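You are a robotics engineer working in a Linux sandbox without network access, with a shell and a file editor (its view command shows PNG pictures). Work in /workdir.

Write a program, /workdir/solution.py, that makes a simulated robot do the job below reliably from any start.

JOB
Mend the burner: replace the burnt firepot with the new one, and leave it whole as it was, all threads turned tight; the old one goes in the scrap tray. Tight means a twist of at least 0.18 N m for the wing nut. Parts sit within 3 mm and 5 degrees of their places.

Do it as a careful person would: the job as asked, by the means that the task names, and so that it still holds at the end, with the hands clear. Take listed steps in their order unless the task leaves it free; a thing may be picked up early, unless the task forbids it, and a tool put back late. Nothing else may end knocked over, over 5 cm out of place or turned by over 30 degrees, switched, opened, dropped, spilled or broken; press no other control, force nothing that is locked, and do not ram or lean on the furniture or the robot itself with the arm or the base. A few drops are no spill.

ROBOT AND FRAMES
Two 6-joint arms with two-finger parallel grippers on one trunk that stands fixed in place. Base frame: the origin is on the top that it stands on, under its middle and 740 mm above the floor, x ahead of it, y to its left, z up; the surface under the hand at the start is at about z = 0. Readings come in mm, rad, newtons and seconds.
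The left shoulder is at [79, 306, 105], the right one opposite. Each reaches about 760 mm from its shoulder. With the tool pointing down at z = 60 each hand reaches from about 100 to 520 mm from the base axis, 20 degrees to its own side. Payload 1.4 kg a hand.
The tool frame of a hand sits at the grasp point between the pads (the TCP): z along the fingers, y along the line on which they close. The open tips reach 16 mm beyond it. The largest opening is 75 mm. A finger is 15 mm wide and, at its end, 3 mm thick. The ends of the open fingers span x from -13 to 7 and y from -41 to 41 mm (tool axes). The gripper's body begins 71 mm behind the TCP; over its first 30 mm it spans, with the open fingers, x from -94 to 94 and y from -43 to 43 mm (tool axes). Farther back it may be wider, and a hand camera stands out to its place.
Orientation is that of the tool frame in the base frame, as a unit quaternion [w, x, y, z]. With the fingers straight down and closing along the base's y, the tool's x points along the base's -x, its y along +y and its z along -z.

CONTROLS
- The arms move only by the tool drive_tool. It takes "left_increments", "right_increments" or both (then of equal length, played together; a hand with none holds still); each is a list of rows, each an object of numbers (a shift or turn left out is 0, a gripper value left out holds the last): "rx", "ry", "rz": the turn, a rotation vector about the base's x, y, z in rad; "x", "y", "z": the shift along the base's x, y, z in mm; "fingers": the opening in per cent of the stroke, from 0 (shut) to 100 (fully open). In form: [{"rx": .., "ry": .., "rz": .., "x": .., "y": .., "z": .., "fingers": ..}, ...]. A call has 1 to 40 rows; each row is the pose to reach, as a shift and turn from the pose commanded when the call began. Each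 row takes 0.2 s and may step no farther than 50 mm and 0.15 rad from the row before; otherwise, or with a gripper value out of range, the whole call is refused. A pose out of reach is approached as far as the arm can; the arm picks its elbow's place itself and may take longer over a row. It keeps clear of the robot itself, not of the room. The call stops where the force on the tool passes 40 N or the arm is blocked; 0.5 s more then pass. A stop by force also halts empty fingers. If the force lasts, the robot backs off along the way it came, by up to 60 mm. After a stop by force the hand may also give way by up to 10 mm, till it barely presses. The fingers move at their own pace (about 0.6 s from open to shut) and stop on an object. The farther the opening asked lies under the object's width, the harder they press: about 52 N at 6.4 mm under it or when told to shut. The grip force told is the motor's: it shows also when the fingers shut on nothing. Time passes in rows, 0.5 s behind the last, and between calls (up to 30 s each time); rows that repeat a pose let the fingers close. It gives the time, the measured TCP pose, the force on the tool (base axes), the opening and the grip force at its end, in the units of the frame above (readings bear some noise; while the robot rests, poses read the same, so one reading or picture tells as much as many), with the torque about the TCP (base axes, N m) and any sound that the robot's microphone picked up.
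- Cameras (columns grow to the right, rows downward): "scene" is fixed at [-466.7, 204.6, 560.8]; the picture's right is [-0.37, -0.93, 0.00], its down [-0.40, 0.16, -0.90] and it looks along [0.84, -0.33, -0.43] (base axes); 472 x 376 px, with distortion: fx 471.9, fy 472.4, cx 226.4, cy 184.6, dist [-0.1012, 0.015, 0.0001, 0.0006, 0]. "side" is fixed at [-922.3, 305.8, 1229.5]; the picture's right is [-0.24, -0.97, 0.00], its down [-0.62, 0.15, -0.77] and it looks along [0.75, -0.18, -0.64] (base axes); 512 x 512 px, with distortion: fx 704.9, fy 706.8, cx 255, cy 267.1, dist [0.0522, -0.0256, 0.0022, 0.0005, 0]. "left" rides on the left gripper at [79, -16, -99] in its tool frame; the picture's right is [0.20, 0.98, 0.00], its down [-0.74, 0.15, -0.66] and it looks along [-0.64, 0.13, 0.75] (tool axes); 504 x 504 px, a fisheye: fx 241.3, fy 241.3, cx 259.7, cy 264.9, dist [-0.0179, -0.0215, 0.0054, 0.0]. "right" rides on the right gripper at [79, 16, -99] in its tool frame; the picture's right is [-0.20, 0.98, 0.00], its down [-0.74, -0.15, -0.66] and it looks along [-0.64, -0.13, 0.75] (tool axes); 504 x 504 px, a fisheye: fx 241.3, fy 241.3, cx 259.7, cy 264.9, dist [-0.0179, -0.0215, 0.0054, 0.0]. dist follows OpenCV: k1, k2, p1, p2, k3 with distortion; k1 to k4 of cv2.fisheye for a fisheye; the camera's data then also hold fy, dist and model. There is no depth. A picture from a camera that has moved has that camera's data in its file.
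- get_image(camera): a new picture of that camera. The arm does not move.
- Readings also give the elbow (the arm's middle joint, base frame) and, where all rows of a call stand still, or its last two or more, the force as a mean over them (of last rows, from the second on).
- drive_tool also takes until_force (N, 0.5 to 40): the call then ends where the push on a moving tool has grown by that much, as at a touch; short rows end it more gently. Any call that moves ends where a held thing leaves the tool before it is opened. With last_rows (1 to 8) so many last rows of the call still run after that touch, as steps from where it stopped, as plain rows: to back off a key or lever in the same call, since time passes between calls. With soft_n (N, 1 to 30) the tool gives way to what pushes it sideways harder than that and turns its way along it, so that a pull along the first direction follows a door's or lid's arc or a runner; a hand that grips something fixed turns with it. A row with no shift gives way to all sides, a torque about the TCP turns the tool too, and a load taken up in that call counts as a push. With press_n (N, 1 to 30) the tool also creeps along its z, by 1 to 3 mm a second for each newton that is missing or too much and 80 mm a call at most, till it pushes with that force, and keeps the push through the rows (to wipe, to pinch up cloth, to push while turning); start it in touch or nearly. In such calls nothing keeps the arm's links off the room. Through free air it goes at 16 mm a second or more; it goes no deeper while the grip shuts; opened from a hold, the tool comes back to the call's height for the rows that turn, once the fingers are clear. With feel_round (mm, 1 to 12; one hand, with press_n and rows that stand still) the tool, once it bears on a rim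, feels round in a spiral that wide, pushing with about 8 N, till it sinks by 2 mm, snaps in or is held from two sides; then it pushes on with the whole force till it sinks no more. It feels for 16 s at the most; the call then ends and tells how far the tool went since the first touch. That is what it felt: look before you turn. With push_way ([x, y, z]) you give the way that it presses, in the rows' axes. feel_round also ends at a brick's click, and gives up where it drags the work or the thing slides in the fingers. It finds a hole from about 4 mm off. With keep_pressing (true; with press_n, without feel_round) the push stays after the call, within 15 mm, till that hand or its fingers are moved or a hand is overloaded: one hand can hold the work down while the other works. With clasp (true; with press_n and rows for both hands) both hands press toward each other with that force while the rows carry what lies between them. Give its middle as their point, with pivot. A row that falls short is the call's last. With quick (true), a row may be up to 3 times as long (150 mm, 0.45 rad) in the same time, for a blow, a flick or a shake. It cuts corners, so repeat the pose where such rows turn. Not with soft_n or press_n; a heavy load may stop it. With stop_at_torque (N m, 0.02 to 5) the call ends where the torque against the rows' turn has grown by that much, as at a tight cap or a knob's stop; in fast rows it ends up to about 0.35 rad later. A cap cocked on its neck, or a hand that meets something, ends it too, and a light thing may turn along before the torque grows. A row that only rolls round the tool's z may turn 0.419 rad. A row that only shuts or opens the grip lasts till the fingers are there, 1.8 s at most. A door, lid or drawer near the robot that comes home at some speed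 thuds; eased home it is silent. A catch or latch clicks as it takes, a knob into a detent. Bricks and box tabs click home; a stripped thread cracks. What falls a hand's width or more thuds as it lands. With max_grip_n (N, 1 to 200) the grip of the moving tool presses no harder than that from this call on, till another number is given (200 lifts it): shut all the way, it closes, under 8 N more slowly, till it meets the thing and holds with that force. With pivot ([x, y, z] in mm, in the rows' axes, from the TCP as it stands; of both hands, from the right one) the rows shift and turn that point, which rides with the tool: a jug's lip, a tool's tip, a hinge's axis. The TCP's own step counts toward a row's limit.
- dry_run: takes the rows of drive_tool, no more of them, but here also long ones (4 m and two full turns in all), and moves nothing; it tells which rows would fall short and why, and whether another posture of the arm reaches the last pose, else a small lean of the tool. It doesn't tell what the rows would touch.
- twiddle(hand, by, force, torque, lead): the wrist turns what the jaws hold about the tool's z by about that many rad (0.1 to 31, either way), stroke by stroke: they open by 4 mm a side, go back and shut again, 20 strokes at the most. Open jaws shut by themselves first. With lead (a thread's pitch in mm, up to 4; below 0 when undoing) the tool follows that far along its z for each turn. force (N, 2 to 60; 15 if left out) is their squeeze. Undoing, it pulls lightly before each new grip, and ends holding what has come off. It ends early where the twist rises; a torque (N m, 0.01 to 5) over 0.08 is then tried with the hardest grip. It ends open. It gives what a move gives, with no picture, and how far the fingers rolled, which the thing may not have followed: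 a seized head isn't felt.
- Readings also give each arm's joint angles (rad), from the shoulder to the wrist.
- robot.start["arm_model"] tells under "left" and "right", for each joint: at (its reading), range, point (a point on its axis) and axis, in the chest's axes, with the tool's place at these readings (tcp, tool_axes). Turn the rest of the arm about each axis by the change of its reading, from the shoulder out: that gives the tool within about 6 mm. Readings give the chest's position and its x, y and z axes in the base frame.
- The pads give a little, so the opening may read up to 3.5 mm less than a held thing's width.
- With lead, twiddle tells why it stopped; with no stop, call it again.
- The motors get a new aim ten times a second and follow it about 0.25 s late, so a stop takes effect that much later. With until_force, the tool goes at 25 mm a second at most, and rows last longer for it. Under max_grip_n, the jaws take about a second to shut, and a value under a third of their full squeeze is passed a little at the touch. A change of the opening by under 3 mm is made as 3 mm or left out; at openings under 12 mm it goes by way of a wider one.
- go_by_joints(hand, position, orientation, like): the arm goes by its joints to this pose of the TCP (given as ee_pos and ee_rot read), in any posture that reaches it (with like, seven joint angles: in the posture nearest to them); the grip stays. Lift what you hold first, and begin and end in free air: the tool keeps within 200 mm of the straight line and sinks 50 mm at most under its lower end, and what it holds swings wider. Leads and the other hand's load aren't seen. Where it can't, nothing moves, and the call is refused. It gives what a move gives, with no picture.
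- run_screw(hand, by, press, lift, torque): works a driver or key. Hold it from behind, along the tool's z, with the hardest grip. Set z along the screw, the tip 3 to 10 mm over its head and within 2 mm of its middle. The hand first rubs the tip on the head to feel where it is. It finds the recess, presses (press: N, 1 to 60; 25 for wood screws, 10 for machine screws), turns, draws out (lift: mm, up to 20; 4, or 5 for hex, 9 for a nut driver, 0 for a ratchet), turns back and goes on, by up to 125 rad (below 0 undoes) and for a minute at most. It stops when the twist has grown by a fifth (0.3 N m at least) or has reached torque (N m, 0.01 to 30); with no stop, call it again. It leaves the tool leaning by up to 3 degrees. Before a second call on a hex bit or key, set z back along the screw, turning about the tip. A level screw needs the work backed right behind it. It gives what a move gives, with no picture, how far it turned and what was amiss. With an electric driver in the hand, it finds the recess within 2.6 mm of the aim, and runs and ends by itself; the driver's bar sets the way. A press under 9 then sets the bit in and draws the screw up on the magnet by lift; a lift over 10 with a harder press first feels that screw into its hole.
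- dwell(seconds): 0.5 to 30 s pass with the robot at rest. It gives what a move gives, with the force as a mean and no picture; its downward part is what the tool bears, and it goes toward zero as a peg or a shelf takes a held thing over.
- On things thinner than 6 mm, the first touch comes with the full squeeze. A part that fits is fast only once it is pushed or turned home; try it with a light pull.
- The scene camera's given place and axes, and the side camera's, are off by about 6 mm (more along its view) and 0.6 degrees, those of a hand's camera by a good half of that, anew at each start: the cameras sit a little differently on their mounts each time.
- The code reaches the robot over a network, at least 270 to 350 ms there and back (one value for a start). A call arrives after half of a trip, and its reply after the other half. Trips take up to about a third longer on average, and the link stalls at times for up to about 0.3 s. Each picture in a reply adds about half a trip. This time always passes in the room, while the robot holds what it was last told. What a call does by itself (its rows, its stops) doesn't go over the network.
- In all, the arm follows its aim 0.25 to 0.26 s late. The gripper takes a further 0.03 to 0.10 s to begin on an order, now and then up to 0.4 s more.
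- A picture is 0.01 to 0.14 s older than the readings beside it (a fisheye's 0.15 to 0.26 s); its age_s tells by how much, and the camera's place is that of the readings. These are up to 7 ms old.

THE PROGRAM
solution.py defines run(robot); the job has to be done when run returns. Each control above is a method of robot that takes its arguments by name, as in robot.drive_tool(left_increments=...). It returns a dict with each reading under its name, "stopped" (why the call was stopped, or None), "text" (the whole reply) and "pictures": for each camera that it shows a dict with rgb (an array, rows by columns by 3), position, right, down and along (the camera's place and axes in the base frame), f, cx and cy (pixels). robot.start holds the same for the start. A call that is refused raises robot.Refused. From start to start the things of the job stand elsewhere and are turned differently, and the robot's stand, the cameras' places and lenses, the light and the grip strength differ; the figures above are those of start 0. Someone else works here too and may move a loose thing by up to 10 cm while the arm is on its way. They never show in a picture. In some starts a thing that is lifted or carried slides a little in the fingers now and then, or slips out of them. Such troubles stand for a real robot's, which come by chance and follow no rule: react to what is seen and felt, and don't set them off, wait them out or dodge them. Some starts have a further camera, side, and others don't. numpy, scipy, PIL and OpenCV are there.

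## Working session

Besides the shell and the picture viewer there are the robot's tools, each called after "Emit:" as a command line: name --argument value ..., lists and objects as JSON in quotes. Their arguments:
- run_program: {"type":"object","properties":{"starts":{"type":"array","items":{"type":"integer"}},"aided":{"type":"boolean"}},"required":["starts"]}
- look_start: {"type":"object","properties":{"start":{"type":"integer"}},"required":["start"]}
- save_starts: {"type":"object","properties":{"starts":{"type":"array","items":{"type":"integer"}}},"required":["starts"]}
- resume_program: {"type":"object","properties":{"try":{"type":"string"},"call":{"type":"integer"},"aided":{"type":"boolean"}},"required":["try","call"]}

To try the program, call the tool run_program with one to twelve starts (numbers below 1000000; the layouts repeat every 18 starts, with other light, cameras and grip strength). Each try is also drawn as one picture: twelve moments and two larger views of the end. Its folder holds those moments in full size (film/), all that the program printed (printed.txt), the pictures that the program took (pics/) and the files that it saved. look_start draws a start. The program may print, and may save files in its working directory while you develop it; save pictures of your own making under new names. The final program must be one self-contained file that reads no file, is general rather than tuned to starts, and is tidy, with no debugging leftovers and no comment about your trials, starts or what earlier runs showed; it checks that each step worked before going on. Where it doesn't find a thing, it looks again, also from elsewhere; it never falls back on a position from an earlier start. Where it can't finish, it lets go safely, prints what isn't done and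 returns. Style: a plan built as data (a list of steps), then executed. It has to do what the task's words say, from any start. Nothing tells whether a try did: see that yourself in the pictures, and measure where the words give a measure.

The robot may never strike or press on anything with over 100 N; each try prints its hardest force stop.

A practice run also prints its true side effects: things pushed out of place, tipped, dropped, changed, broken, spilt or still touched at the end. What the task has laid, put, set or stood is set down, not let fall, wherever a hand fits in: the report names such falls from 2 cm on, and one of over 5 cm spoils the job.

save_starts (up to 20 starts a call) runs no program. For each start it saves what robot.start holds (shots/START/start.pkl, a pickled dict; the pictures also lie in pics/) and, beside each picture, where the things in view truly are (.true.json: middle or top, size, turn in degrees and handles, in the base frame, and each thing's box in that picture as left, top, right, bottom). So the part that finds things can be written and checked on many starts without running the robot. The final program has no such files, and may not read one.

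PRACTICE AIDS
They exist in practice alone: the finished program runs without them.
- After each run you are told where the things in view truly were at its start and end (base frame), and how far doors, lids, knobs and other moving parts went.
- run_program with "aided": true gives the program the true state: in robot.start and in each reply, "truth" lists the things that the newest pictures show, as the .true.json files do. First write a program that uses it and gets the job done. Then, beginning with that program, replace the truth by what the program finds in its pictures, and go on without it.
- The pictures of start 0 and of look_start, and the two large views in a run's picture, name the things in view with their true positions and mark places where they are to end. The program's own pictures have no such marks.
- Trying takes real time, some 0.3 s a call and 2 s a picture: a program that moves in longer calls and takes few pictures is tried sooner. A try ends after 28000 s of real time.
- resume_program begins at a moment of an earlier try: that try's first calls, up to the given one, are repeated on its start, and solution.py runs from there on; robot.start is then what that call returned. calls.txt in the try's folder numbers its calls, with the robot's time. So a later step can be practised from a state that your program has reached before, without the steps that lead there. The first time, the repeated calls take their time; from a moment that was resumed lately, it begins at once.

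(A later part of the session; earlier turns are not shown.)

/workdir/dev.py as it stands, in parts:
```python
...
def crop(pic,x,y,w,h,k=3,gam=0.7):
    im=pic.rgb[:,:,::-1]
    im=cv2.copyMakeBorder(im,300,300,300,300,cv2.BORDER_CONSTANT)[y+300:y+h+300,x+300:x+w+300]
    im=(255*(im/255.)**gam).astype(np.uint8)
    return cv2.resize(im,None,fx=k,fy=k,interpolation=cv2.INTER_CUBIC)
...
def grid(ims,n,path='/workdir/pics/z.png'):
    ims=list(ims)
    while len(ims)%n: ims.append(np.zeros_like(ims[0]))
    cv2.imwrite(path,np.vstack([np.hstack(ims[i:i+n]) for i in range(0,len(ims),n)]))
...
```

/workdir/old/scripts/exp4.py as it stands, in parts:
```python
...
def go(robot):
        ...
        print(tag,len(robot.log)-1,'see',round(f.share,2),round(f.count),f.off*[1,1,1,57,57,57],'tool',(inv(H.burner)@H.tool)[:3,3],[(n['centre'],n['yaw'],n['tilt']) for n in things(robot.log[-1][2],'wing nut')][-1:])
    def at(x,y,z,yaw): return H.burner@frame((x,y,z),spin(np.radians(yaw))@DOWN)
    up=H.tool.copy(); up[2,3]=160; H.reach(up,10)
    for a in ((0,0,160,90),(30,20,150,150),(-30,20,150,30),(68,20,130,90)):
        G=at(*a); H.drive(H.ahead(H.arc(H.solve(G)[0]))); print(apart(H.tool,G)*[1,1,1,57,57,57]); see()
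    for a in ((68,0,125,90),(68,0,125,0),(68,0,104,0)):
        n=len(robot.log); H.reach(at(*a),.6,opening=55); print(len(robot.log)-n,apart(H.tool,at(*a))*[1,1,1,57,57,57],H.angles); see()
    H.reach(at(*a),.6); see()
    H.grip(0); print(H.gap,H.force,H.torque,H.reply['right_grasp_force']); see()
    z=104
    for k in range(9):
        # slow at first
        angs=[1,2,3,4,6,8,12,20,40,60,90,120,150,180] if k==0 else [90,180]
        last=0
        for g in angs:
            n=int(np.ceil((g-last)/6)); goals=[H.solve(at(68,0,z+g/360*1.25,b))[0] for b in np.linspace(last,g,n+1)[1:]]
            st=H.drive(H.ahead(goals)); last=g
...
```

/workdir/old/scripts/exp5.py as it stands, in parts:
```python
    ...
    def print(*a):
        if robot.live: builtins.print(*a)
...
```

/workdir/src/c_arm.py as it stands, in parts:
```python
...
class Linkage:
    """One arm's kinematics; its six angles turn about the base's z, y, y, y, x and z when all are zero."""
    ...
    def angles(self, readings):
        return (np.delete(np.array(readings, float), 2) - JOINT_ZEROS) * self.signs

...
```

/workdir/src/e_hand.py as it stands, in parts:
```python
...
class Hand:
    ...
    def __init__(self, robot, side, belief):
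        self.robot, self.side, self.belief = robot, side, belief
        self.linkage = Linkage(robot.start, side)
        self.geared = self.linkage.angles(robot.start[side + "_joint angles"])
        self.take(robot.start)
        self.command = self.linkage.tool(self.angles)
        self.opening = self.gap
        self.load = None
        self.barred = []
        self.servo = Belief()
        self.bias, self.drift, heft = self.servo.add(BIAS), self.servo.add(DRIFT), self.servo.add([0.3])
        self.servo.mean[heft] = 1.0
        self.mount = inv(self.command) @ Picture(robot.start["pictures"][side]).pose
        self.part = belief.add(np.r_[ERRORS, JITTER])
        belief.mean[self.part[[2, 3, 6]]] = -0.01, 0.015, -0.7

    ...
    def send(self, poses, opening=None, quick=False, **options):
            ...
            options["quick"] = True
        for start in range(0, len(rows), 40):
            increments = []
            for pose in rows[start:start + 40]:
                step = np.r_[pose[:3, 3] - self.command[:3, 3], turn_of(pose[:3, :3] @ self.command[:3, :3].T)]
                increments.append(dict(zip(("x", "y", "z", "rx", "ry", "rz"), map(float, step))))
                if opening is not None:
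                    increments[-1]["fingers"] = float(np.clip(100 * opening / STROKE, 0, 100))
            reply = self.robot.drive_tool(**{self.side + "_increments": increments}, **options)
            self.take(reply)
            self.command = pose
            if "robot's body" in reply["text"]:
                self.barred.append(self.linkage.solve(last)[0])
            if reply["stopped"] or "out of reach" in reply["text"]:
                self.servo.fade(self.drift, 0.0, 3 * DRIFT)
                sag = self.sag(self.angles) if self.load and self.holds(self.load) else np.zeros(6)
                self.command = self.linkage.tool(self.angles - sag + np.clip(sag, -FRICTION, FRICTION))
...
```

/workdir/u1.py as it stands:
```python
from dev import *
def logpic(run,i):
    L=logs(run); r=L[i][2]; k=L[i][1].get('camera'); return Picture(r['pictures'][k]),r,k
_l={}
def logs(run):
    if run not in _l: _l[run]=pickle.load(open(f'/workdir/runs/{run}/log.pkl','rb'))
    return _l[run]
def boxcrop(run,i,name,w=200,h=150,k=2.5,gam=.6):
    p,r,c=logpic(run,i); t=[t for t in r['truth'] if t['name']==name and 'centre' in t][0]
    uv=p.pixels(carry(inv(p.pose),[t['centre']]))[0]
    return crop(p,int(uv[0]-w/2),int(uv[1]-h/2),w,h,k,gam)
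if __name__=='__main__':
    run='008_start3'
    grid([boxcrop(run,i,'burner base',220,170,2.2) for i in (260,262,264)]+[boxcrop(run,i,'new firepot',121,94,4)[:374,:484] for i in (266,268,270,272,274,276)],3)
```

Emit:
run_program --starts '[11,37,38,42,43,44,46,49,53,57,59,63]' --aided true

```text
start 11: the program ran to its end; ended at 1006 s after 440 calls; force stops 0; side effects: none; picture: runs/015_start11/film.png
truly, at the start (base frame, mm): burner base middle [220.0, 113.0, 48.0], turned -48.0 degrees; new firepot middle [456.0, -126.0, 30.0], turned -167.0 degrees; baffle bar middle [209.0, 102.0, 92.0], turned -48.0 degrees; wing nut middle [163.0, 153.0, 98.0], turned -48.0 degrees; wing nut middle [254.0, 52.0, 98.0], turned -48.0 degrees; burnt firepot middle [209.0, 102.0, 52.0], turned -48.0 degrees; scrap tray top [610.0, 112.0, 4.0], turned -20.0 degrees; leaflet middle [419.0, 356.0, 133.0], turned -1.0 degrees; scrap tray middle [610.0, 112.0, 11.0], turned -20.0 degrees
truly, at the end (base frame, mm): burner base middle [220.0, 113.0, 48.0], turned -48.0 degrees; new firepot middle [209.0, 102.0, 52.0], turned -48.0 degrees; baffle bar middle [208.0, 102.0, 92.0], turned -48.0 degrees; wing nut middle [163.0, 153.0, 98.0], turned 40.0 degrees; wing nut middle [254.0, 52.0, 98.0], turned 32.0 degrees; burnt firepot middle [606.0, 112.0, 34.0], turned -21.0 degrees; scrap tray top [610.0, 112.0, 4.0], turned -20.0 degrees; leaflet middle [419.0, 356.0, 133.0], turned -1.0 degrees
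The burner is mended.

start 37: the program ran to its end; ended at 696 s after 288 calls; force stops 0; side effects: burnt pot is still touched; picture: runs/015_start37/film.png
truly, at the start (base frame, mm): burner base middle [399.0, 183.0, 48.0], turned -23.0 degrees; new firepot middle [224.0, -56.0, 30.0], turned 174.0 degrees; baffle bar middle [394.0, 169.0, 92.0], turned -23.0 degrees; wing nut middle [331.0, 195.0, 98.0], turned -23.0 degrees; wing nut middle [456.0, 142.0, 98.0], turned -23.0 degrees; burnt firepot middle [394.0, 169.0, 52.0], turned -23.0 degrees; scrap tray top [430.0, -177.0, 4.0], turned 64.0 degrees; scrap tray middle [430.0, -177.0, 11.0], turned 64.0 degrees; leaflet middle [647.0, 148.0, 133.0], turned -83.0 degrees; white tile shard middle [630.0, 500.0, 9.0], turned 179.0 degrees
truly, at the end (base frame, mm): burner base middle [399.0, 183.0, 48.0], turned -23.0 degrees; new firepot middle [224.0, -56.0, 30.0], turned 174.0 degrees; baffle bar middle [290.0, 452.0, 10.0], turned 61.0 degrees; wing nut middle [220.0, 249.0, 11.0], turned 60.0 degrees; wing nut middle [421.0, 374.0, 11.0], turned -89.0 degrees; burnt firepot middle [249.0, -253.0, 87.0], turned -60.0 degrees; scrap tray top [430.0, -177.0, 4.0], turned 64.0 degrees; scrap tray middle [430.0, -177.0, 11.0], turned 64.0 degrees
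Trouble: the left arm was test drop
Trouble: the left arm was blocked
Trouble: the left arm was blocked
Trouble: the left arm was blocked
Trouble: the left arm was blocked
Trouble: the left arm was blocked
Trouble: the left arm was blocked
Trouble: the left arm was blocked
Not done: put the burnt firepot in the scrap tray; set the new firepot in the burner; put the baffle bar back; screw the first wing nut on, tight; screw the second wing nut on, tight; take the hands clear

start 38: the program ran to its end; ended at 1579 s after 718 calls; force stops 0; side effects: none; picture: runs/015_start38/film.png
truly, at the start (base frame, mm): burner base middle [303.0, -61.0, 48.0], turned -68.0 degrees; new firepot middle [408.0, -207.0, 30.0], turned 22.0 degrees; baffle bar middle [289.0, -67.0, 92.0], turned -68.0 degrees; wing nut middle [263.0, -4.0, 98.0], turned -68.0 degrees; wing nut middle [314.0, -130.0, 98.0], turned -68.0 degrees; burnt firepot middle [289.0, -67.0, 52.0], turned -68.0 degrees; scrap tray top [743.0, -276.0, 4.0], turned 82.0 degrees; white tile shard middle [304.0, 374.0, 9.0], turned -136.0 degrees; leaflet middle [549.0, 60.0, 133.0], turned -31.0 degrees; scrap tray middle [743.0, -276.0, 11.0], turned 82.0 degrees
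truly, at the end (base frame, mm): burner base middle [302.0, -62.0, 48.0], turned -68.0 degrees; new firepot middle [289.0, -68.0, 52.0], turned -68.0 degrees; baffle bar middle [288.0, -67.0, 92.0], turned -69.0 degrees; wing nut middle [263.0, -5.0, 98.0], turned 137.0 degrees; wing nut middle [314.0, -131.0, 98.0], turned 117.0 degrees; burnt firepot middle [744.0, -279.0, 34.0], turned -174.0 degrees; scrap tray top [747.0, -276.0, 4.0], turned 82.0 degrees
Trouble: the right arm was test drop
Trouble: the right arm was test drop
Trouble: the new pot isn't where it was
Trouble: the right arm was test drop
Trouble: the first nut wasn't in sight
Trouble: the first nut wasn't in sight
Trouble: the first nut wasn't in sight
Trouble: the first nut wasn't in sight
The burner is mended.

start 42: the program ran to its end; ended at 1102 s after 397 calls; force stops 0; side effects: none; picture: runs/015_start42/film.png
truly, at the start (base frame, mm): burner base middle [312.0, -173.0, 48.0], turned 8.0 degrees; new firepot middle [515.0, -257.0, 30.0], turned 143.0 degrees; baffle bar middle [314.0, -188.0, 92.0], turned 8.0 degrees; wing nut middle [247.0, -197.0, 98.0], turned 8.0 degrees; wing nut middle [382.0, -178.0, 98.0], turned 8.0 degrees; burnt firepot middle [314.0, -188.0, 52.0], turned 8.0 degrees; scrap tray top [612.0, -77.0, 4.0], turned 131.0 degrees; leaflet middle [480.0, 194.0, 133.0], turned 16.0 degrees; scrap tray middle [612.0, -77.0, 11.0], turned 131.0 degrees
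truly, at the end (base frame, mm): burner base middle [312.0, -173.0, 48.0], turned 8.0 degrees; new firepot middle [324.0, -201.0, 76.0], turned 156.0 degrees; baffle bar middle [175.0, 23.0, 10.0], turned 90.0 degrees; wing nut middle [322.0, -374.0, 11.0], turned 0.0 degrees; wing nut middle [447.0, -375.0, 11.0], turned -60.0 degrees; burnt firepot middle [609.0, -77.0, 34.0], turned 12.0 degrees; scrap tray top [611.0, -79.0, 4.0], turned 131.0 degrees; leaflet middle [480.0, 194.0, 133.0], turned 16.0 degrees
Trouble: the right arm was test drop
Trouble: I can't find the new pot
Trouble: I can't find the new pot
Trouble: I can't find the new pot
Trouble: I can't find the new pot
Trouble: I can't find the new pot
Not done: set the new firepot in the burner; put the baffle bar back; screw the first wing nut on, tight; screw the second wing nut on, tight; take the hands clear

start 43: the program ran to its end; ended at 1318 s after 622 calls; force stops 0; side effects: none; picture: runs/015_start43/film.png
truly, at the start (base frame, mm): burner base middle [251.0, 82.0, 48.0], turned -92.0 degrees; new firepot middle [369.0, -102.0, 30.0], turned -4.0 degrees; baffle bar middle [236.0, 82.0, 92.0], turned -92.0 degrees; wing nut middle [238.0, 150.0, 98.0], turned -92.0 degrees; wing nut middle [234.0, 14.0, 98.0], turned -92.0 degrees; burnt firepot middle [236.0, 82.0, 52.0], turned -92.0 degrees; scrap tray top [510.0, -273.0, 4.0], turned 12.0 degrees; scrap tray middle [510.0, -273.0, 11.0], turned 12.0 degrees; white tile shard middle [163.0, 516.0, 9.0], turned -136.0 degrees; leaflet middle [548.0, 154.0, 133.0], turned -38.0 degrees
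truly, at the end (base frame, mm): burner base middle [251.0, 82.0, 48.0], turned -92.0 degrees; new firepot middle [237.0, 83.0, 52.0], turned 88.0 degrees; baffle bar middle [238.0, 84.0, 92.0], turned -92.0 degrees; wing nut middle [157.0, 280.0, 7.0], turned 147.0 degrees; wing nut middle [234.0, 15.0, 98.0], turned -93.0 degrees; burnt firepot middle [512.0, -274.0, 34.0], turned -168.0 degrees; scrap tray top [510.0, -273.0, 4.0], turned 12.0 degrees; white tile shard middle [163.0, 516.0, 9.0], turned -136.0 degrees; leaflet middle [548.0, 154.0, 133.0], turned -38.0 degrees
Trouble: the left arm was test drop
Trouble: the second nut didn't come to stand
Trouble: the left arm was test drop
Trouble: the old pot didn't come along
Trouble: the left arm was test drop
Trouble: the left arm was test drop
Trouble: the left arm was held back from a pose out of reach
Trouble: the right arm was held back from a pose out of reach
Trouble: the right arm was held back from a pose out of reach
Trouble: the right arm was held back from a pose out of reach
Trouble: the right arm was held back from a pose out of reach
Trouble: the right arm was held back from a pose out of reach
Trouble: the right arm was held back from a pose out of reach
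Trouble: the right arm was held back from a pose out of reach
Not done: screw the second wing nut on, tight; take the hands clear

start 44: the program ran to its end; ended at 260 s after 122 calls; force stops 0; side effects: none; picture: runs/015_start44/film.png
truly, at the start (base frame, mm): burner base middle [252.0, -53.0, 48.0], turned -46.0 degrees; new firepot middle [444.0, 173.0, 30.0], turned -95.0 degrees; baffle bar middle [242.0, -63.0, 92.0], turned -46.0 degrees; wing nut middle [194.0, -15.0, 98.0], turned -46.0 degrees; wing nut middle [289.0, -112.0, 98.0], turned -46.0 degrees; burnt firepot middle [242.0, -63.0, 52.0], turned -46.0 degrees; scrap tray top [471.0, -18.0, 4.0], turned -67.0 degrees; leaflet middle [378.0, 377.0, 133.0], turned -3.0 degrees; scrap tray middle [471.0, -18.0, 11.0], turned -67.0 degrees
truly, at the end (base frame, mm): burner base middle [250.0, -54.0, 48.0], turned -43.0 degrees; new firepot middle [444.0, 173.0, 30.0], turned -95.0 degrees; baffle bar middle [240.0, -65.0, 92.0], turned -43.0 degrees; wing nut middle [190.0, -18.0, 98.0], turned -43.0 degrees; wing nut middle [290.0, -111.0, 98.0], turned -43.0 degrees; burnt firepot middle [240.0, -65.0, 52.0], turned -43.0 degrees; scrap tray top [471.0, -18.0, 4.0], turned -67.0 degrees; leaflet middle [378.0, 377.0, 133.0], turned -3.0 degrees
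Trouble: the fingers missed the first nut
Trouble: the fingers missed the first nut
Trouble: the fingers missed the first nut
Trouble: the fingers missed the first nut
Trouble: the fingers missed the first nut
Trouble: the fingers missed the first nut
Not done: unscrew the first wing nut and lay it aside; unscrew the second wing nut and lay it aside; lay the baffle bar aside; put the burnt firepot in the scrap tray; set the new firepot in the burner; put the baffle bar back; screw the first wing nut on, tight; screw the second wing nut on, tight; take the hands clear

start 46: the program ran to its end; ended at 1379 s after 734 calls; force stops 0; side effects: none; picture: runs/015_start46/film.png
truly, at the start (base frame, mm): burner base middle [272.0, 325.0, 48.0], turned -90.0 degrees; new firepot middle [408.0, 297.0, 30.0], turned -112.0 degrees; baffle bar middle [257.0, 326.0, 92.0], turned -90.0 degrees; wing nut middle [257.0, 394.0, 98.0], turned -90.0 degrees; wing nut middle [256.0, 258.0, 98.0], turned -90.0 degrees; burnt firepot middle [257.0, 326.0, 52.0], turned -90.0 degrees; scrap tray top [534.0, -29.0, 4.0], turned 13.0 degrees; leaflet middle [687.0, 374.0, 133.0], turned -100.0 degrees; scrap tray middle [534.0, -29.0, 11.0], turned 13.0 degrees
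truly, at the end (base frame, mm): burner base middle [271.0, 325.0, 48.0], turned -90.0 degrees; new firepot middle [256.0, 326.0, 52.0], turned 90.0 degrees; baffle bar middle [255.0, 325.0, 92.0], turned -90.0 degrees; wing nut middle [257.0, 393.0, 98.0], turned -71.0 degrees; wing nut middle [256.0, 257.0, 98.0], turned -103.0 degrees; burnt firepot middle [536.0, -28.0, 34.0], turned -167.0 degrees; scrap tray top [534.0, -29.0, 4.0], turned 13.0 degrees
Trouble: the left arm was test drop
Trouble: the right arm was test drop
Trouble: the new pot won't go in
The burner is mended.

start 49: the program ran to its end; ended at 659 s after 282 calls; force stops 0; side effects: none; picture: runs/015_start49/film.png
truly, at the start (base frame, mm): burner base middle [266.0, 36.0, 48.0], turned -77.0 degrees; new firepot middle [432.0, -92.0, 30.0], turned 93.0 degrees; baffle bar middle [251.0, 32.0, 92.0], turned -77.0 degrees; wing nut middle [236.0, 99.0, 98.0], turned -77.0 degrees; wing nut middle [266.0, -34.0, 98.0], turned -77.0 degrees; burnt firepot middle [251.0, 32.0, 52.0], turned -77.0 degrees; scrap tray top [561.0, -341.0, 4.0], turned 62.0 degrees; leaflet middle [504.0, 208.0, 133.0], turned -44.0 degrees; scrap tray middle [561.0, -341.0, 11.0], turned 62.0 degrees; white tile shard middle [233.0, 445.0, 9.0], turned -136.0 degrees
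truly, at the end (base frame, mm): burner base middle [266.0, 36.0, 48.0], turned -77.0 degrees; new firepot middle [432.0, -92.0, 30.0], turned 93.0 degrees; baffle bar middle [289.0, 479.0, 10.0], turned 92.0 degrees; wing nut middle [220.0, 203.0, 11.0], turned 31.0 degrees; wing nut middle [232.0, -144.0, 11.0], turned -178.0 degrees; burnt firepot middle [396.0, -291.0, 30.0], turned -117.0 degrees; scrap tray top [561.0, -341.0, 4.0], turned 62.0 degrees; white tile shard middle [233.0, 445.0, 9.0], turned -136.0 degrees; leaflet middle [504.0, 208.0, 133.0], turned -44.0 degrees; scrap tray middle [561.0, -341.0, 11.0], turned 62.0 degrees
Trouble: the left arm was test drop
Trouble: the right arm was test drop
Trouble: the right arm was blocked
Trouble: the right arm was blocked
Trouble: the right arm was blocked
Trouble: the right arm was blocked
Trouble: the right arm was blocked
Not done: put the burnt firepot in the scrap tray; set the new firepot in the burner; put the baffle bar back; screw the first wing nut on, tight; screw the second wing nut on, tight; take the hands clear

start 53: the simulator could not run this start; take another

start 57: the program ran to its end; ended at 1157 s after 495 calls; force stops 0; side effects: none; picture: runs/015_start57/film.png
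truly, at the start (base frame, mm): burner base middle [313.0, -40.0, 48.0], turned -64.0 degrees; new firepot middle [312.0, -230.0, 30.0], turned 135.0 degrees; baffle bar middle [300.0, -46.0, 92.0], turned -64.0 degrees; wing nut middle [270.0, 15.0, 98.0], turned -64.0 degrees; wing nut middle [330.0, -107.0, 98.0], turned -64.0 degrees; burnt firepot middle [300.0, -46.0, 52.0], turned -64.0 degrees; scrap tray top [467.0, -332.0, 4.0], turned 51.0 degrees; scrap tray middle [467.0, -332.0, 11.0], turned 51.0 degrees; white tile shard middle [127.0, 480.0, 9.0], turned -136.0 degrees; leaflet middle [447.0, 145.0, 133.0], turned -49.0 degrees
truly, at the end (base frame, mm): burner base middle [313.0, -40.0, 48.0], turned -64.0 degrees; new firepot middle [301.0, -47.0, 52.0], turned 116.0 degrees; baffle bar middle [301.0, -48.0, 92.0], turned -63.0 degrees; wing nut middle [270.0, 14.0, 98.0], turned -35.0 degrees; wing nut middle [330.0, -108.0, 98.0], turned 121.0 degrees; burnt firepot middle [467.0, -332.0, 34.0], turned 51.0 degrees; scrap tray top [467.0, -332.0, 4.0], turned 51.0 degrees; leaflet middle [442.0, 142.0, 133.0], turned -48.0 degrees; scrap tray middle [467.0, -332.0, 11.0], turned 51.0 degrees; white tile shard middle [127.0, 480.0, 9.0], turned -136.0 degrees
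Trouble: the old pot didn't come along
Trouble: the first nut didn't come along
Trouble: the fingers missed the first nut
The burner is mended.

start 59: the program ran to its end; ended at 896 s after 372 calls; force stops 1, the hardest at 40 N; side effects: burnt pot was dropped, not set down; picture: runs/015_start59/film.png
truly, at the start (base frame, mm): burner base middle [392.0, -94.0, 48.0], turned -32.0 degrees; new firepot middle [204.0, 65.0, 30.0], turned 14.0 degrees; baffle bar middle [385.0, -107.0, 92.0], turned -32.0 degrees; wing nut middle [327.0, -71.0, 98.0], turned -32.0 degrees; wing nut middle [442.0, -143.0, 98.0], turned -32.0 degrees; burnt firepot middle [385.0, -107.0, 52.0], turned -32.0 degrees; scrap tray top [454.0, -355.0, 4.0], turned 51.0 degrees; scrap tray middle [454.0, -355.0, 11.0], turned 51.0 degrees; leaflet middle [530.0, 124.0, 133.0], turned -48.0 degrees; white tile shard middle [127.0, 480.0, 9.0], turned -136.0 degrees
truly, at the end (base frame, mm): burner base middle [392.0, -94.0, 48.0], turned -32.0 degrees; new firepot middle [204.0, 65.0, 30.0], turned 14.0 degrees; baffle bar middle [274.0, -448.0, 10.0], turned 120.0 degrees; wing nut middle [171.0, -79.0, 11.0], turned 150.0 degrees; wing nut middle [295.0, -275.0, 11.0], turned -29.0 degrees; burnt firepot middle [518.0, -281.0, 42.0], turned 47.0 degrees; scrap tray top [455.0, -356.0, 4.0], turned 49.0 degrees; scrap tray middle [455.0, -356.0, 11.0], turned 49.0 degrees; white tile shard middle [127.0, 480.0, 9.0], turned -136.0 degrees; leaflet middle [530.0, 124.0, 133.0], turned -48.0 degrees
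Trouble: the second nut is jammed
Trouble: the right arm was test drop
Trouble: the bar didn't come along
Trouble: the right arm was test drop
Trouble: the old pot wasn't in sight
Trouble: the old pot wasn't in sight
Trouble: the old pot wasn't in sight
Trouble: the old pot wasn't in sight
Trouble: the old pot wasn't in sight
Not done: put the burnt firepot in the scrap tray; set the new firepot in the burner; put the baffle bar back; screw the first wing nut on, tight; screw the second wing nut on, tight; take the hands clear

start 63: the program ran to its end; ended at 1133 s after 500 calls; force stops 0; side effects: none; picture: runs/015_start63/film.png
truly, at the start (base frame, mm): burner base middle [268.0, -122.0, 48.0], turned -96.0 degrees; new firepot middle [499.0, -327.0, 30.0], turned 51.0 degrees; baffle bar middle [253.0, -120.0, 92.0], turned -96.0 degrees; wing nut middle [260.0, -52.0, 98.0], turned -96.0 degrees; wing nut middle [246.0, -188.0, 98.0], turned -96.0 degrees; burnt firepot middle [253.0, -120.0, 52.0], turned -96.0 degrees; scrap tray top [300.0, -335.0, 4.0], turned -76.0 degrees; scrap tray middle [300.0, -335.0, 11.0], turned -76.0 degrees; white tile shard middle [680.0, 250.0, 9.0], turned 179.0 degrees; leaflet middle [709.0, -159.0, 133.0], turned -96.0 degrees
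truly, at the end (base frame, mm): burner base middle [268.0, -122.0, 48.0], turned -96.0 degrees; new firepot middle [253.0, -120.0, 52.0], turned 84.0 degrees; baffle bar middle [253.0, -120.0, 92.0], turned -96.0 degrees; wing nut middle [260.0, -52.0, 98.0], turned -44.0 degrees; wing nut middle [246.0, -188.0, 98.0], turned -70.0 degrees; burnt firepot middle [302.0, -335.0, 34.0], turned -76.0 degrees; scrap tray top [300.0, -335.0, 4.0], turned -76.0 degrees; scrap tray middle [300.0, -335.0, 11.0], turned -76.0 degrees
Trouble: the right arm was test drop
Trouble: the old pot didn't come along
The burner is mended.
```

```bash
cd /workdir && sed -n '/take_off/,$p' runs/015_start44/notes.txt | cut -c1-170 | head -75
```

```text
21 43 take_off first nut
21 43  unscrew first nut
21 43   come_to_nut first nut 0.26
21 43    ways r1.0/0 r1.0/0 r1.9/4 
21 43    come_to right burner 65 55.00
22 56     way right vias 0 gap 44 
24 61     see burner OK ex0.71/366/c1 d [-5.3 -2.9 0.5 0.1 -0.3 0.4] at [242.3 -71.2 0.4 -48.8 0.0] err [1 -8 -0 -3] tilt0 
24 61    ways r0.0/0 r0.0/0 r0.9/4 cpu1.5
24 61    come_to right burner 45
24 61     way right vias 0 gap 30 
26 66     see burner OK ex0.82/423/c3 d [0.5 -3.8 1.4 0.4 -0.2 -0.2] at [242.3 -74.0 1.2 -48.8 0.2] err [1 -11 1 -3] tilt0 
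26 66    come_to right burner 45
26 66     way right vias 0 gap 24 
28 71     see burner OK ex0.73/281/c3 d [1.5 0.4 -0.8 -0.5 0.2 0.2] at [242.8 -75.1 0.8 -48.7 0.3] err [2 -12 0 -3] tilt0 
29 71    see first nut OK ex0.69/38/c0 d [-0.1 0.1 -0.3 -0.0 -0.0 0.8] loc [-68.0 0.1 86.8 0.8 0.0] err [4 -9 1 -2] tilt0 
29 71    set_nut 86.76 gap 55.0 tq 0.04 F[1 2 1] err [4 -9 1 -2] tilt0 
29 71    come_to right burner 35
29 71     way right vias 2 gap 23 
31 78     see burner OK ex0.83/399/c1 d [-1.0 -0.1 1.2 0.3 -0.0 -0.1] at [242.4 -75.3 1.1 -48.7 0.3] err [1 -12 1 -3] tilt0 
31 78    aim right burner 1.50
33 81     reach miss 1.4 [-0.8 -0.6 -1.9] F[-0 3 1] 
34 81     see burner OK ex0.84/433/c0 d [-0.6 0.2 -0.2 0.1 -0.1 -0.0] at [242.2 -75.1 0.7 -48.8 0.3] err [1 -12 0 -3] tilt0 
35 83   reach miss 1.3 [0.7 -1.0 -0.8] F[1 2 2] 
36 85   !! Trouble('the fingers missed the first nut')
36 85 recover
39 90 take_off first nut
39 90  unscrew first nut
39 90   come_to_nut first nut 0.26
39 90    ways r0.0/0 r0.0/0 r0.9/4 cpu1.6
39 90    come_to right burner 65 55.00
39 90     way right vias 0 gap 31 
41 95     see burner OK ex0.73/364/c5 d [0.6 -2.1 -1.0 -0.2 0.0 1.2] at [241.4 -76.6 -0.2 -48.0 0.3] err [1 -13 -1 -4] tilt0 
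41 95    ways r0.0/0 r0.0/0 r0.9/4 
41 95    come_to right burner 45
41 95     way right vias 0 gap 30 
43 100     see burner OK ex0.84/440/c0 d [0.2 -0.9 0.5 0.0 -0.0 0.2] at [241.3 -76.8 0.1 -47.8 0.3] err [1 -13 -0 -4] tilt0 
43 100    come_to right burner 45
43 100     way right vias 0 gap 24 
45 105     see burner OK ex0.73/287/c1 d [0.8 1.2 -0.6 -0.1 0.2 0.1] at [241.8 -77.4 -0.2 -47.7 0.4] err [1 -14 -1 -4] tilt0 
46 105    see first nut OK ex0.72/40/c1 d [-0.1 0.1 -0.2 -0.0 -0.0 -0.3] loc [-68.1 0.0 86.8 0.4 0.0] err [4 -12 0 -3] tilt0 
46 105    set_nut 86.76 gap 55.5 tq 0.06 F[-2 -3 -2] err [4 -12 0 -3] tilt0 
46 105    come_to right burner 35
46 105     way right vias 2 gap 22 
48 112     see burner OK ex0.85/401/c0 d [0.2 0.1 0.7 0.1 -0.1 -0.1] at [241.8 -77.4 0.0 -47.8 0.4] err [1 -14 -0 -4] tilt0 
48 112    aim right burner 1.50
49 114     reach miss 1.4 [0.4 -1.3 -0.1] F[0 3 2] 
50 114     see burner OK ex0.83/423/c0 d [-0.4 0.3 0.6 0.1 -0.0 -0.0] at [241.6 -77.2 0.3 -47.8 0.4] err [1 -14 -0 -4] tilt0 
51 116     reach miss 0.5 [0.0 -0.3 -0.7] F[-1 -4 -2] 
52 117   reach miss 0.8 [-0.7 0.4 -0.3] F[1 1 1] 
53 119   !! Trouble('the fingers missed the first nut')
53 119 recover
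56 124 take_off first nut
56 124  unscrew first nut
56 124   come_to_nut first nut 0.26
56 124    ways r0.0/0 r0.0/0 r0.9/4 
56 124    come_to right burner 65 55.00
56 124     way right vias 0 gap 29 
58 128     see burner OK ex0.73/365/c1 d [0.0 -0.9 -0.9 -0.1 0.1 0.2] at [241.4 -77.9 -0.4 -47.7 0.4] err [1 -14 -1 -4] tilt0 
58 128    ways r0.0/0 r0.0/0 r0.9/4 
58 128    come_to right burner 45
58 128     way right vias 0 gap 29 
60 134     see burner OK ex0.85/439/c0 d [-0.1 -0.2 0.2 -0.0 0.1 -0.1] at [241.3 -77.9 -0.2 -47.7 0.4] err [1 -14 -1 -4] tilt0 
60 134    come_to right burner 45
60 134     way right vias 0 gap 24 
62 138     see burner OK ex0.73/289/c0 d [0.1 0.7 -0.3 0.0 0.0 0.0] at [241.5 -78.0 -0.4 -47.7 0.4] err [1 -15 -1 -4] tilt0 
63 138    see first nut OK ex0.77/42/c1 d [-0.2 0.1 -0.7 -0.0 -0.0 -0.5] loc [-68.1 0.1 86.4 -0.1 0.0] err [4 -12 -0 -4] tilt0 
63 138    set_nut 86.38 gap 54.5 tq 0.02 F[0 1 -0] err [4 -12 0 -4] tilt0 
63 138    come_to right burner 35
63 138     way right vias 2 gap 22 
65 145     see burner OK ex0.85/398/c0 d [0.1 -0.3 0.5 0.1 -0.0 -0.2] at [241.4 -78.0 -0.2 -47.8 0.4] err [1 -15 -1 -4] tilt0 
65 145    aim right burner 1.50
66 147     reach miss 1.0 [0.8 0.2 0.9] F[1 4 3] 
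67 147     see burner OK ex0.85/431/c1 d [0.0 1.2 1.0 0.1 -0.0 0.0] at [241.7 -77.6 0.2 -47.8 0.4] err [1 -14 -0 -4] tilt0 
69 150   reach miss 1.4 [0.2 -0.8 -2.0] F[-0 0 -2] 
70 153   !! Trouble('the fingers missed the first nut')
```

```bash
cd /workdir && for s in 37 49; do echo == $s; grep -n -B12 -m2 "blocked" runs/015_start$s/notes.txt | cut -d- -f2- | cut -c1-150; done
```

```text
== 37
264 644    pick old pot
264 644     come_to left burner 73 75
264 644      way left vias 2 gap 31 
266 656      see burner OK ex0.71/261/c1 d [0.5 -0.9 1.6 -0.8 0.2 -0.4] at [392.5 167.0 2.4 -23.1 0.4] err [-0 -2 2 -0] tilt0 
266 656     aim left burner 1.80
267 658      reach miss 1.3 [-1.1 0.4 -0.6] F[1 -1 2] 
268 658      see burner OK ex0.68/271/c0 d [0.4 -0.5 0.5 -0.1 -0.2 -0.0] at [392.4 166.8 2.5 -23.2 0.4] err [-0 -2 2 -0] tilt0 
268 658     aim left burner 1.10
269 660      reach miss 0.9 [-0.8 -0.5 0.4] F[0 -2 3] 
270 660      see burner OK ex0.54/238/c0 el0.34/69/c1/0.64 d [0.6 -1.1 0.4 -0.2 -0.0 -0.0] at [392.5 166.2 2.7 -23.2 0.5] err [-0 -3 2 -0] tilt0 
272 665     taken left gap 53.7 lean 41 
274 667     see old pot OK ex0.60/124/c0 ex0.60/124/c0 d [-0.6 -0.1 -0.5 -0.2 0.1 0.0] loc [26.9 -0.1 42.3 0.2 41.6 -0.1] err [-0 -3 4 -0] tilt2 
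299:275 669     !! Trouble('the left arm was blocked')
275 669 recover
277 673 discard old pot
277 673  fetch old pot
277 673  set_down old pot tray
277 673   come_to left tray 55
277 673    way left vias 0 gap 52 
306:278 678    !! Trouble('the left arm was blocked')
== 49
250 602      see old pot OK ex0.91/169/c3 d [-0.7 4.1 -0.0 5.0 0.3 -0.2] at [244.9 36.2 49.1 -75.5 26.7] err [-8 1 1 -3] tilt27 
250 602     aim right old pot 1.80
251 604      reach miss 1.8 [-1.7 -0.4 -0.8] F[0 4 1] 
252 604      see old pot OK ex0.89/195/c0 d [-0.4 0.2 0.6 0.2 -0.1 0.1] at [244.8 36.2 49.4 -75.5 26.7] err [-8 1 1 -2] tilt27 
252 604     aim right old pot 1.10
254 607      reach miss 1.0 [-0.1 -0.7 -1.2] F[0 3 1] 
255 607      see old pot OK ex0.88/228/c0 d [-0.0 -0.3 0.8 0.3 -0.0 0.1] at [244.5 36.1 49.8 -75.4 27.0] err [-9 1 2 -2] tilt27 
257 611     taken right gap 53.6 lean 8 
259 613     see old pot OK ex0.85/192/c0 d [0.9 0.0 -0.4 0.0 -0.2 -0.2] loc [-6.9 -0.0 52.3 12.5 0.0 -179.3] err [-8 1 1 -3] tilt27 
260 615  set_down old pot tray
260 615   come_to right tray 55
260 615    way right vias 2 gap 20 
299:261 624    !! Trouble('the right arm was blocked')
261 624 recover
262 625 discard old pot
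262 625  fetch old pot
262 625  set_down old pot tray
262 625   come_to right tray 55
262 625    way right vias 0 gap 49 
306:263 626    !! Trouble('the right arm was blocked')
```

```bash
cd /workdir && cat > /tmp/a.py <<'EOF'
from w6 import *
import re
L=logs('015_start44')
for i in (35,36,37,53,54):
    n,k,r=L[i]; rows=k.get('right_increments',[])
    print(i,len(rows),{a:b for a,b in k.items() if 'incr' not in a},rows[0].get('fingers'),'gap',r['right_finger_gap'],'grip',r['right_grasp_force'],'tq',r['right_ft_torque'],r['t'],r['stopped']); 
print(L[36][2]['text'][:700])
for run,side,idx in (('015_start37','left',(273,275,276,277,278,280)),('015_start49','right',(258,260,261,262,263))):
    L=logs(run); K=Linkage(L[0][2],side)
    for i in idx:
        n,k,r=L[i]
        if n!='drive_tool': continue
        rows=k[side+'_increments']; q=K.angles(r[side+'_joint angles']); w=rows[-1]
        prev=next(L[j][2] for j in range(i-1,0,-1) if side+'_ee_pos' in L[j][2] and L[j][0]=='drive_tool')
        print(i,len(rows),'asked',np.round([w['x'],w['y'],w['z']],1),'went',np.round(np.array(r[side+'_ee_pos'])-prev[side+'_ee_pos'],1),'F',r[side+'_force'],'q',q, r['text'][:90].replace('\n',' '))
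EOF
./py /tmp/a.py
```

```text
35 2 {} None gap 55.0 grip 0.0 tq [-0.07, 0.06, 0.0] 82.8 None
36 6 {'stop_at_torque': 5, 'quick': True} 0.0 gap 31.2 grip 56.5 tq [-0.37, 0.09, -1.32] 85.0 None
37 3 {} None gap 30.5 grip 53.0 tq [-0.15, 0.06, -0.52] 86.5 None
53 6 {'stop_at_torque': 5, 'quick': True} 0.0 gap 31.0 grip 57.8 tq [-0.41, 0.09, -1.22] 119.0 None
54 3 {} None gap 30.5 grip 56.3 tq [-0.11, 0.08, -0.34] 120.4 None
t: 85.0
left_ee_pos: [268.7, 332.3, 313.1]
left_ee_rot: [0.311, -0.076, 0.947, 0.022]
left_force: [-0.2, -0.5, 0.0]
left_ft_torque: [0.03, -0.01, -0.02]
left_finger_gap: 75.0
left_grasp_force: 0.0
left_joint angles: [-0.157, -0.356, 0.0, 1.37, 1.494, 1.567, 0.003]
left_elbow: [-11.1, 288.9, 352.0]
right_ee_pos: [179.6, -10.2, 99.3]
right_ee_rot: [-0.03, 0.957, -0.289, -0.014]
right_force: [-0.8, 5.8, 1.5]
right_ft_torque: [-0.37, 0.09, -1.32]
right_finger_gap: 31.2
right_grasp_force: 56.5
right_joint angles: [1.299, 0.15, 0.0, 1.761, 1.171, 1.543, -1.257]
right_elbow: [75.8, -242.9, 365.8]
right joints allow a turn about the tool's z of: [3.665, -0.524]
chest position: [0.2, 0.1, 104.8]
ches
273 7 asked [17.3 -7.7 75.5] went [ 5.5 -2.  46.4] F [0.2, -0.2, -5.4] q [-0.36 -0.18  0.59 -1.17 -0.05 -0.04] t: 666.8 left_ee_pos: [392.2, 169.7, 119.1] left_ee_rot: [0.366, 0.19, 0.907, -0.082] left
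275 2 asked [ 3.8 -1.5 35.3] went [ 5.5 -1.9 34.3] F [-2.1, 0.0, -5.9] q [-0.35 -0.2   0.49 -1.1  -0.05 -0.04] t: 669.0 left_ee_pos: [397.7, 167.8, 153.4] left_ee_rot: [0.384, 0.189, 0.9, -0.085] left_
276 2 asked [0. 0. 0.] went [-0.3 -0.1 -0.1] F [-0.1, 0.6, -4.8] q [-0.36 -0.2   0.49 -1.09 -0.05 -0.04] t: 670.3 left_ee_pos: [397.4, 167.7, 153.3] left_ee_rot: [0.384, 0.189, 0.9, -0.085] left_
277 7 asked [ 4.3 -2.1 48.1] went [ 4.9 -2.  54.9] F [-2.5, 1.4, -5.1] q [-0.36 -0.2   0.29 -0.94 -0.05 -0.04] t: 672.6 left_ee_pos: [402.3, 165.7, 208.2] left_ee_rot: [0.4, 0.189, 0.893, -0.087] left_
278 19 asked [  21.3 -348.7  -87.9] went [  26.  -342.1  -87.4] F [-2.5, 3.5, -4.4] q [-0.9   0.84 -0.77 -0.84 -0.06 -0.07] t: 677.7 left_ee_pos: [428.3, -176.4, 120.8] left_ee_rot: [0.333, 0.442, 0.814, -0.176] le
280 1 asked [-0.1  3.5 -7.6] went [ 0.3  0.8 -3.4] F [3.3, -3.4, -1.1] q [-0.9   0.85 -0.78 -0.84 -0.05 -0.07] t: 680.4 left_ee_pos: [428.3, -175.9, 117.3] left_ee_rot: [0.33, 0.44, 0.817, -0.175] left
258 7 asked [ 2.   4.6 49.8] went [-0.7  0.4 38.6] F [-0.6, -4.8, -6.2] q [ 1.35  0.24 -0.01 -0.59 -0.37  0.55] t: 613.0 left_ee_pos: [273.1, 330.9, 313.3] left_ee_rot: [0.309, -0.065, 0.949, 0.024] lef
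260 2 asked [-0.8  0.2 18.8] went [ 0.2 -0.5 23.3] F [-0.8, -3.8, -4.9] q [ 1.35  0.24 -0.1  -0.5  -0.37  0.55] t: 615.0 left_ee_pos: [273.1, 330.9, 313.3] left_ee_rot: [0.309, -0.065, 0.949, 0.024] lef
261 38 asked [ 343.5 -391.4  -55.5] went [ 367.6 -396.2  -48. ] F [5.7, 0.0, -2.5] q [-0.21  0.84 -0.85 -0.24  0.12 -1.78] t: 623.9 left_ee_pos: [273.1, 330.8, 313.3] left_ee_rot: [0.309, -0.065, 0.949, 0.024] lef
262 2 asked [0. 0. 0.] went [-0.8  1.  -2.1] F [2.1, -0.3, -2.7] q [-0.2   0.84 -0.84 -0.24  0.12 -1.78] t: 625.1 left_ee_pos: [273.1, 330.9, 313.3] left_ee_rot: [0.309, -0.065, 0.949, 0.024] lef
263 1 asked [-3.2 -4.7 11.8] went [-3.5 -2.6 -0.8] F [10.6, -1.2, -1.5] q [-0.21  0.84 -0.83 -0.23  0.12 -1.78] t: 626.5 left_ee_pos: [273.1, 330.8, 313.3] left_ee_rot: [0.309, -0.065, 0.949, 0.024] lef
```

```bash
cd /workdir && cat > /tmp/a.py <<'EOF'
from w6 import *
L=logs('015_start44'); K=Linkage(L[0][2],'right')
for i in (33,35,36,37,38,39,52,53,54,69,70,71):
    n,k,r=L[i]
    if n!='drive_tool': continue
    rows=k['right_increments']; w=rows[-1]; q=K.angles(r['right_joint angles'])
    print(i,len(rows),'rz %.2f'%w['rz'],'f',w.get('fingers'),'q6 %.3f'%q[5],'gap',r['right_finger_gap'],'F',r['right_force'],'tq',r['right_ft_torque'],'pos',r['right_ee_pos'],[ (t['name'][:4],t['yaw'],np.round(t['centre'][2],1)) for t in r.get('truth',[]) if 'centre' in t and t['name'] in('wing nut','burner base')])
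print([round(w['rz'],2) for w in L[36][1]['right_increments']])
ims=[]
for i in (29,34,51,46):
    if L[i][0]!='get_image': i-=1
    p,r,c=logpic('015_start44',i); ims.append(crop(p,130,130,250,250,2))
grid(ims,4)
EOF
./py /tmp/a.py; grep -h "STOP\|!!" runs/014_start44/notes.txt | head -5; ls runs/015_start44/film | head -20
```

```text
33 1 rz 0.00 f None q6 1.272 gap 55.0 F [-0.5, 3.3, 1.4] tq [-0.06, 0.01, -0.03] pos [181.0, -11.5, 113.1] [('burn', -46.0, np.float64(48.0)), ('wing', -46.0, np.float64(98.0)), ('wing', -46.0, np.float64(98.0))]
35 2 rz -0.00 f None q6 1.264 gap 55.0 F [1.2, 1.7, 1.6] tq [-0.07, 0.06, 0.0] pos [180.6, -10.8, 99.5] [('burn', -46.0, np.float64(48.0)), ('wing', -46.0, np.float64(98.0)), ('wing', -46.0, np.float64(98.0))]
36 6 rz 0.13 f 0.0 q6 1.257 gap 31.2 F [-0.8, 5.8, 1.5] tq [-0.37, 0.09, -1.32] pos [179.6, -10.2, 99.3] [('burn', -45.0, np.float64(48.0)), ('wing', -45.0, np.float64(98.0)), ('wing', -45.0, np.float64(98.0))]
37 3 rz -0.14 f None q6 1.211 gap 30.5 F [-0.1, -0.1, -1.3] tq [-0.15, 0.06, -0.52] pos [179.1, -9.7, 98.8] [('burn', -44.0, np.float64(48.0)), ('wing', -44.0, np.float64(98.0)), ('wing', -44.0, np.float64(98.0))]
38 2 rz 0.00 f 73.33333333333333 q6 1.241 gap 55.5 F [0.2, -1.4, -0.5] tq [0.06, 0.01, -0.06] pos [179.7, -9.0, 98.9] [('burn', -44.0, np.float64(48.0)), ('wing', -44.0, np.float64(98.0)), ('wing', -44.0, np.float64(98.0))]
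39 7 rz -0.02 f None q6 1.241 gap 55.5 F [-0.2, 0.6, -0.8] tq [-0.04, -0.01, 0.02] pos [180.0, -9.6, 144.7] [('burn', -44.0, np.float64(48.0)), ('wing', -44.0, np.float64(98.0)), ('wing', -44.0, np.float64(98.0))]
52 2 rz 0.01 f None q6 1.274 gap 55.5 F [1.0, 1.4, 1.1] tq [-0.06, 0.04, -0.02] pos [177.1, -10.9, 100.4] [('burn', -44.0, np.float64(48.0)), ('wing', -44.0, np.float64(98.0)), ('wing', -44.0, np.float64(98.0))]
53 6 rz 0.11 f 0.0 q6 1.271 gap 31.0 F [0.0, 7.7, 1.4] tq [-0.41, 0.09, -1.22] pos [177.3, -9.6, 100.6] [('burn', -44.0, np.float64(48.0)), ('wing', -44.0, np.float64(98.0)), ('wing', -44.0, np.float64(98.0))]
54 3 rz -0.12 f None q6 1.239 gap 30.5 F [-0.3, -0.5, -1.7] tq [-0.11, 0.08, -0.34] pos [177.5, -8.7, 100.2] [('burn', -44.0, np.float64(48.0)), ('wing', -44.0, np.float64(98.0)), ('wing', -44.0, np.float64(98.0))]
69 1 rz -0.02 f None q6 1.276 gap 54.5 F [-0.5, 0.5, -2.4] tq [-0.01, -0.04, 0.0] pos [179.6, -12.9, 99.1] [('burn', -44.0, np.float64(48.0)), ('wing', -44.0, np.float64(98.0)), ('wing', -44.0, np.float64(98.0))]
70 6 rz 0.12 f 0.0 q6 1.258 gap 31.0 F [-1.2, 7.3, 2.7] tq [-0.41, 0.11, -1.24] pos [177.9, -10.1, 101.0] [('burn', -44.0, np.float64(48.0)), ('wing', -44.0, np.float64(98.0)), ('wing', -44.0, np.float64(98.0))]
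71 3 rz -0.13 f None q6 1.220 gap 30.2 F [-0.2, 0.3, 0.1] tq [-0.18, 0.09, -0.41] pos [177.6, -9.6, 100.6] [('burn', -44.0, np.float64(48.0)), ('wing', -44.0, np.float64(98.0)), ('wing', -44.0, np.float64(98.0))]
[0.0, 0.03, 0.06, 0.1, 0.12, 0.13]
35 82   STOP right stopped in row 5 (right hand): the torque grew by the amount asked; the commanded pose is  F [-0 0 -3] tq-0.55
35 82   !! Trouble('the fingers missed the first nut')
52 112   STOP right stopped in row 4 (right hand): the torque grew by the amount asked; the commanded pose is  F [-0 0 -2] tq-0.42
52 112   !! Trouble('the fingers missed the first nut')
69 144   STOP right stopped in row 4 (right hand): the torque grew by the amount asked; the commanded pose is  F [-0 -0 -0] tq-0.43
00_0s.png
01_21s.png
02_34s.png
03_66s.png
04_83s.png
05_100s.png
06_112s.png
07_138s.png
08_162s.png
09_196s.png
10_218s.png
11_260s.png
```

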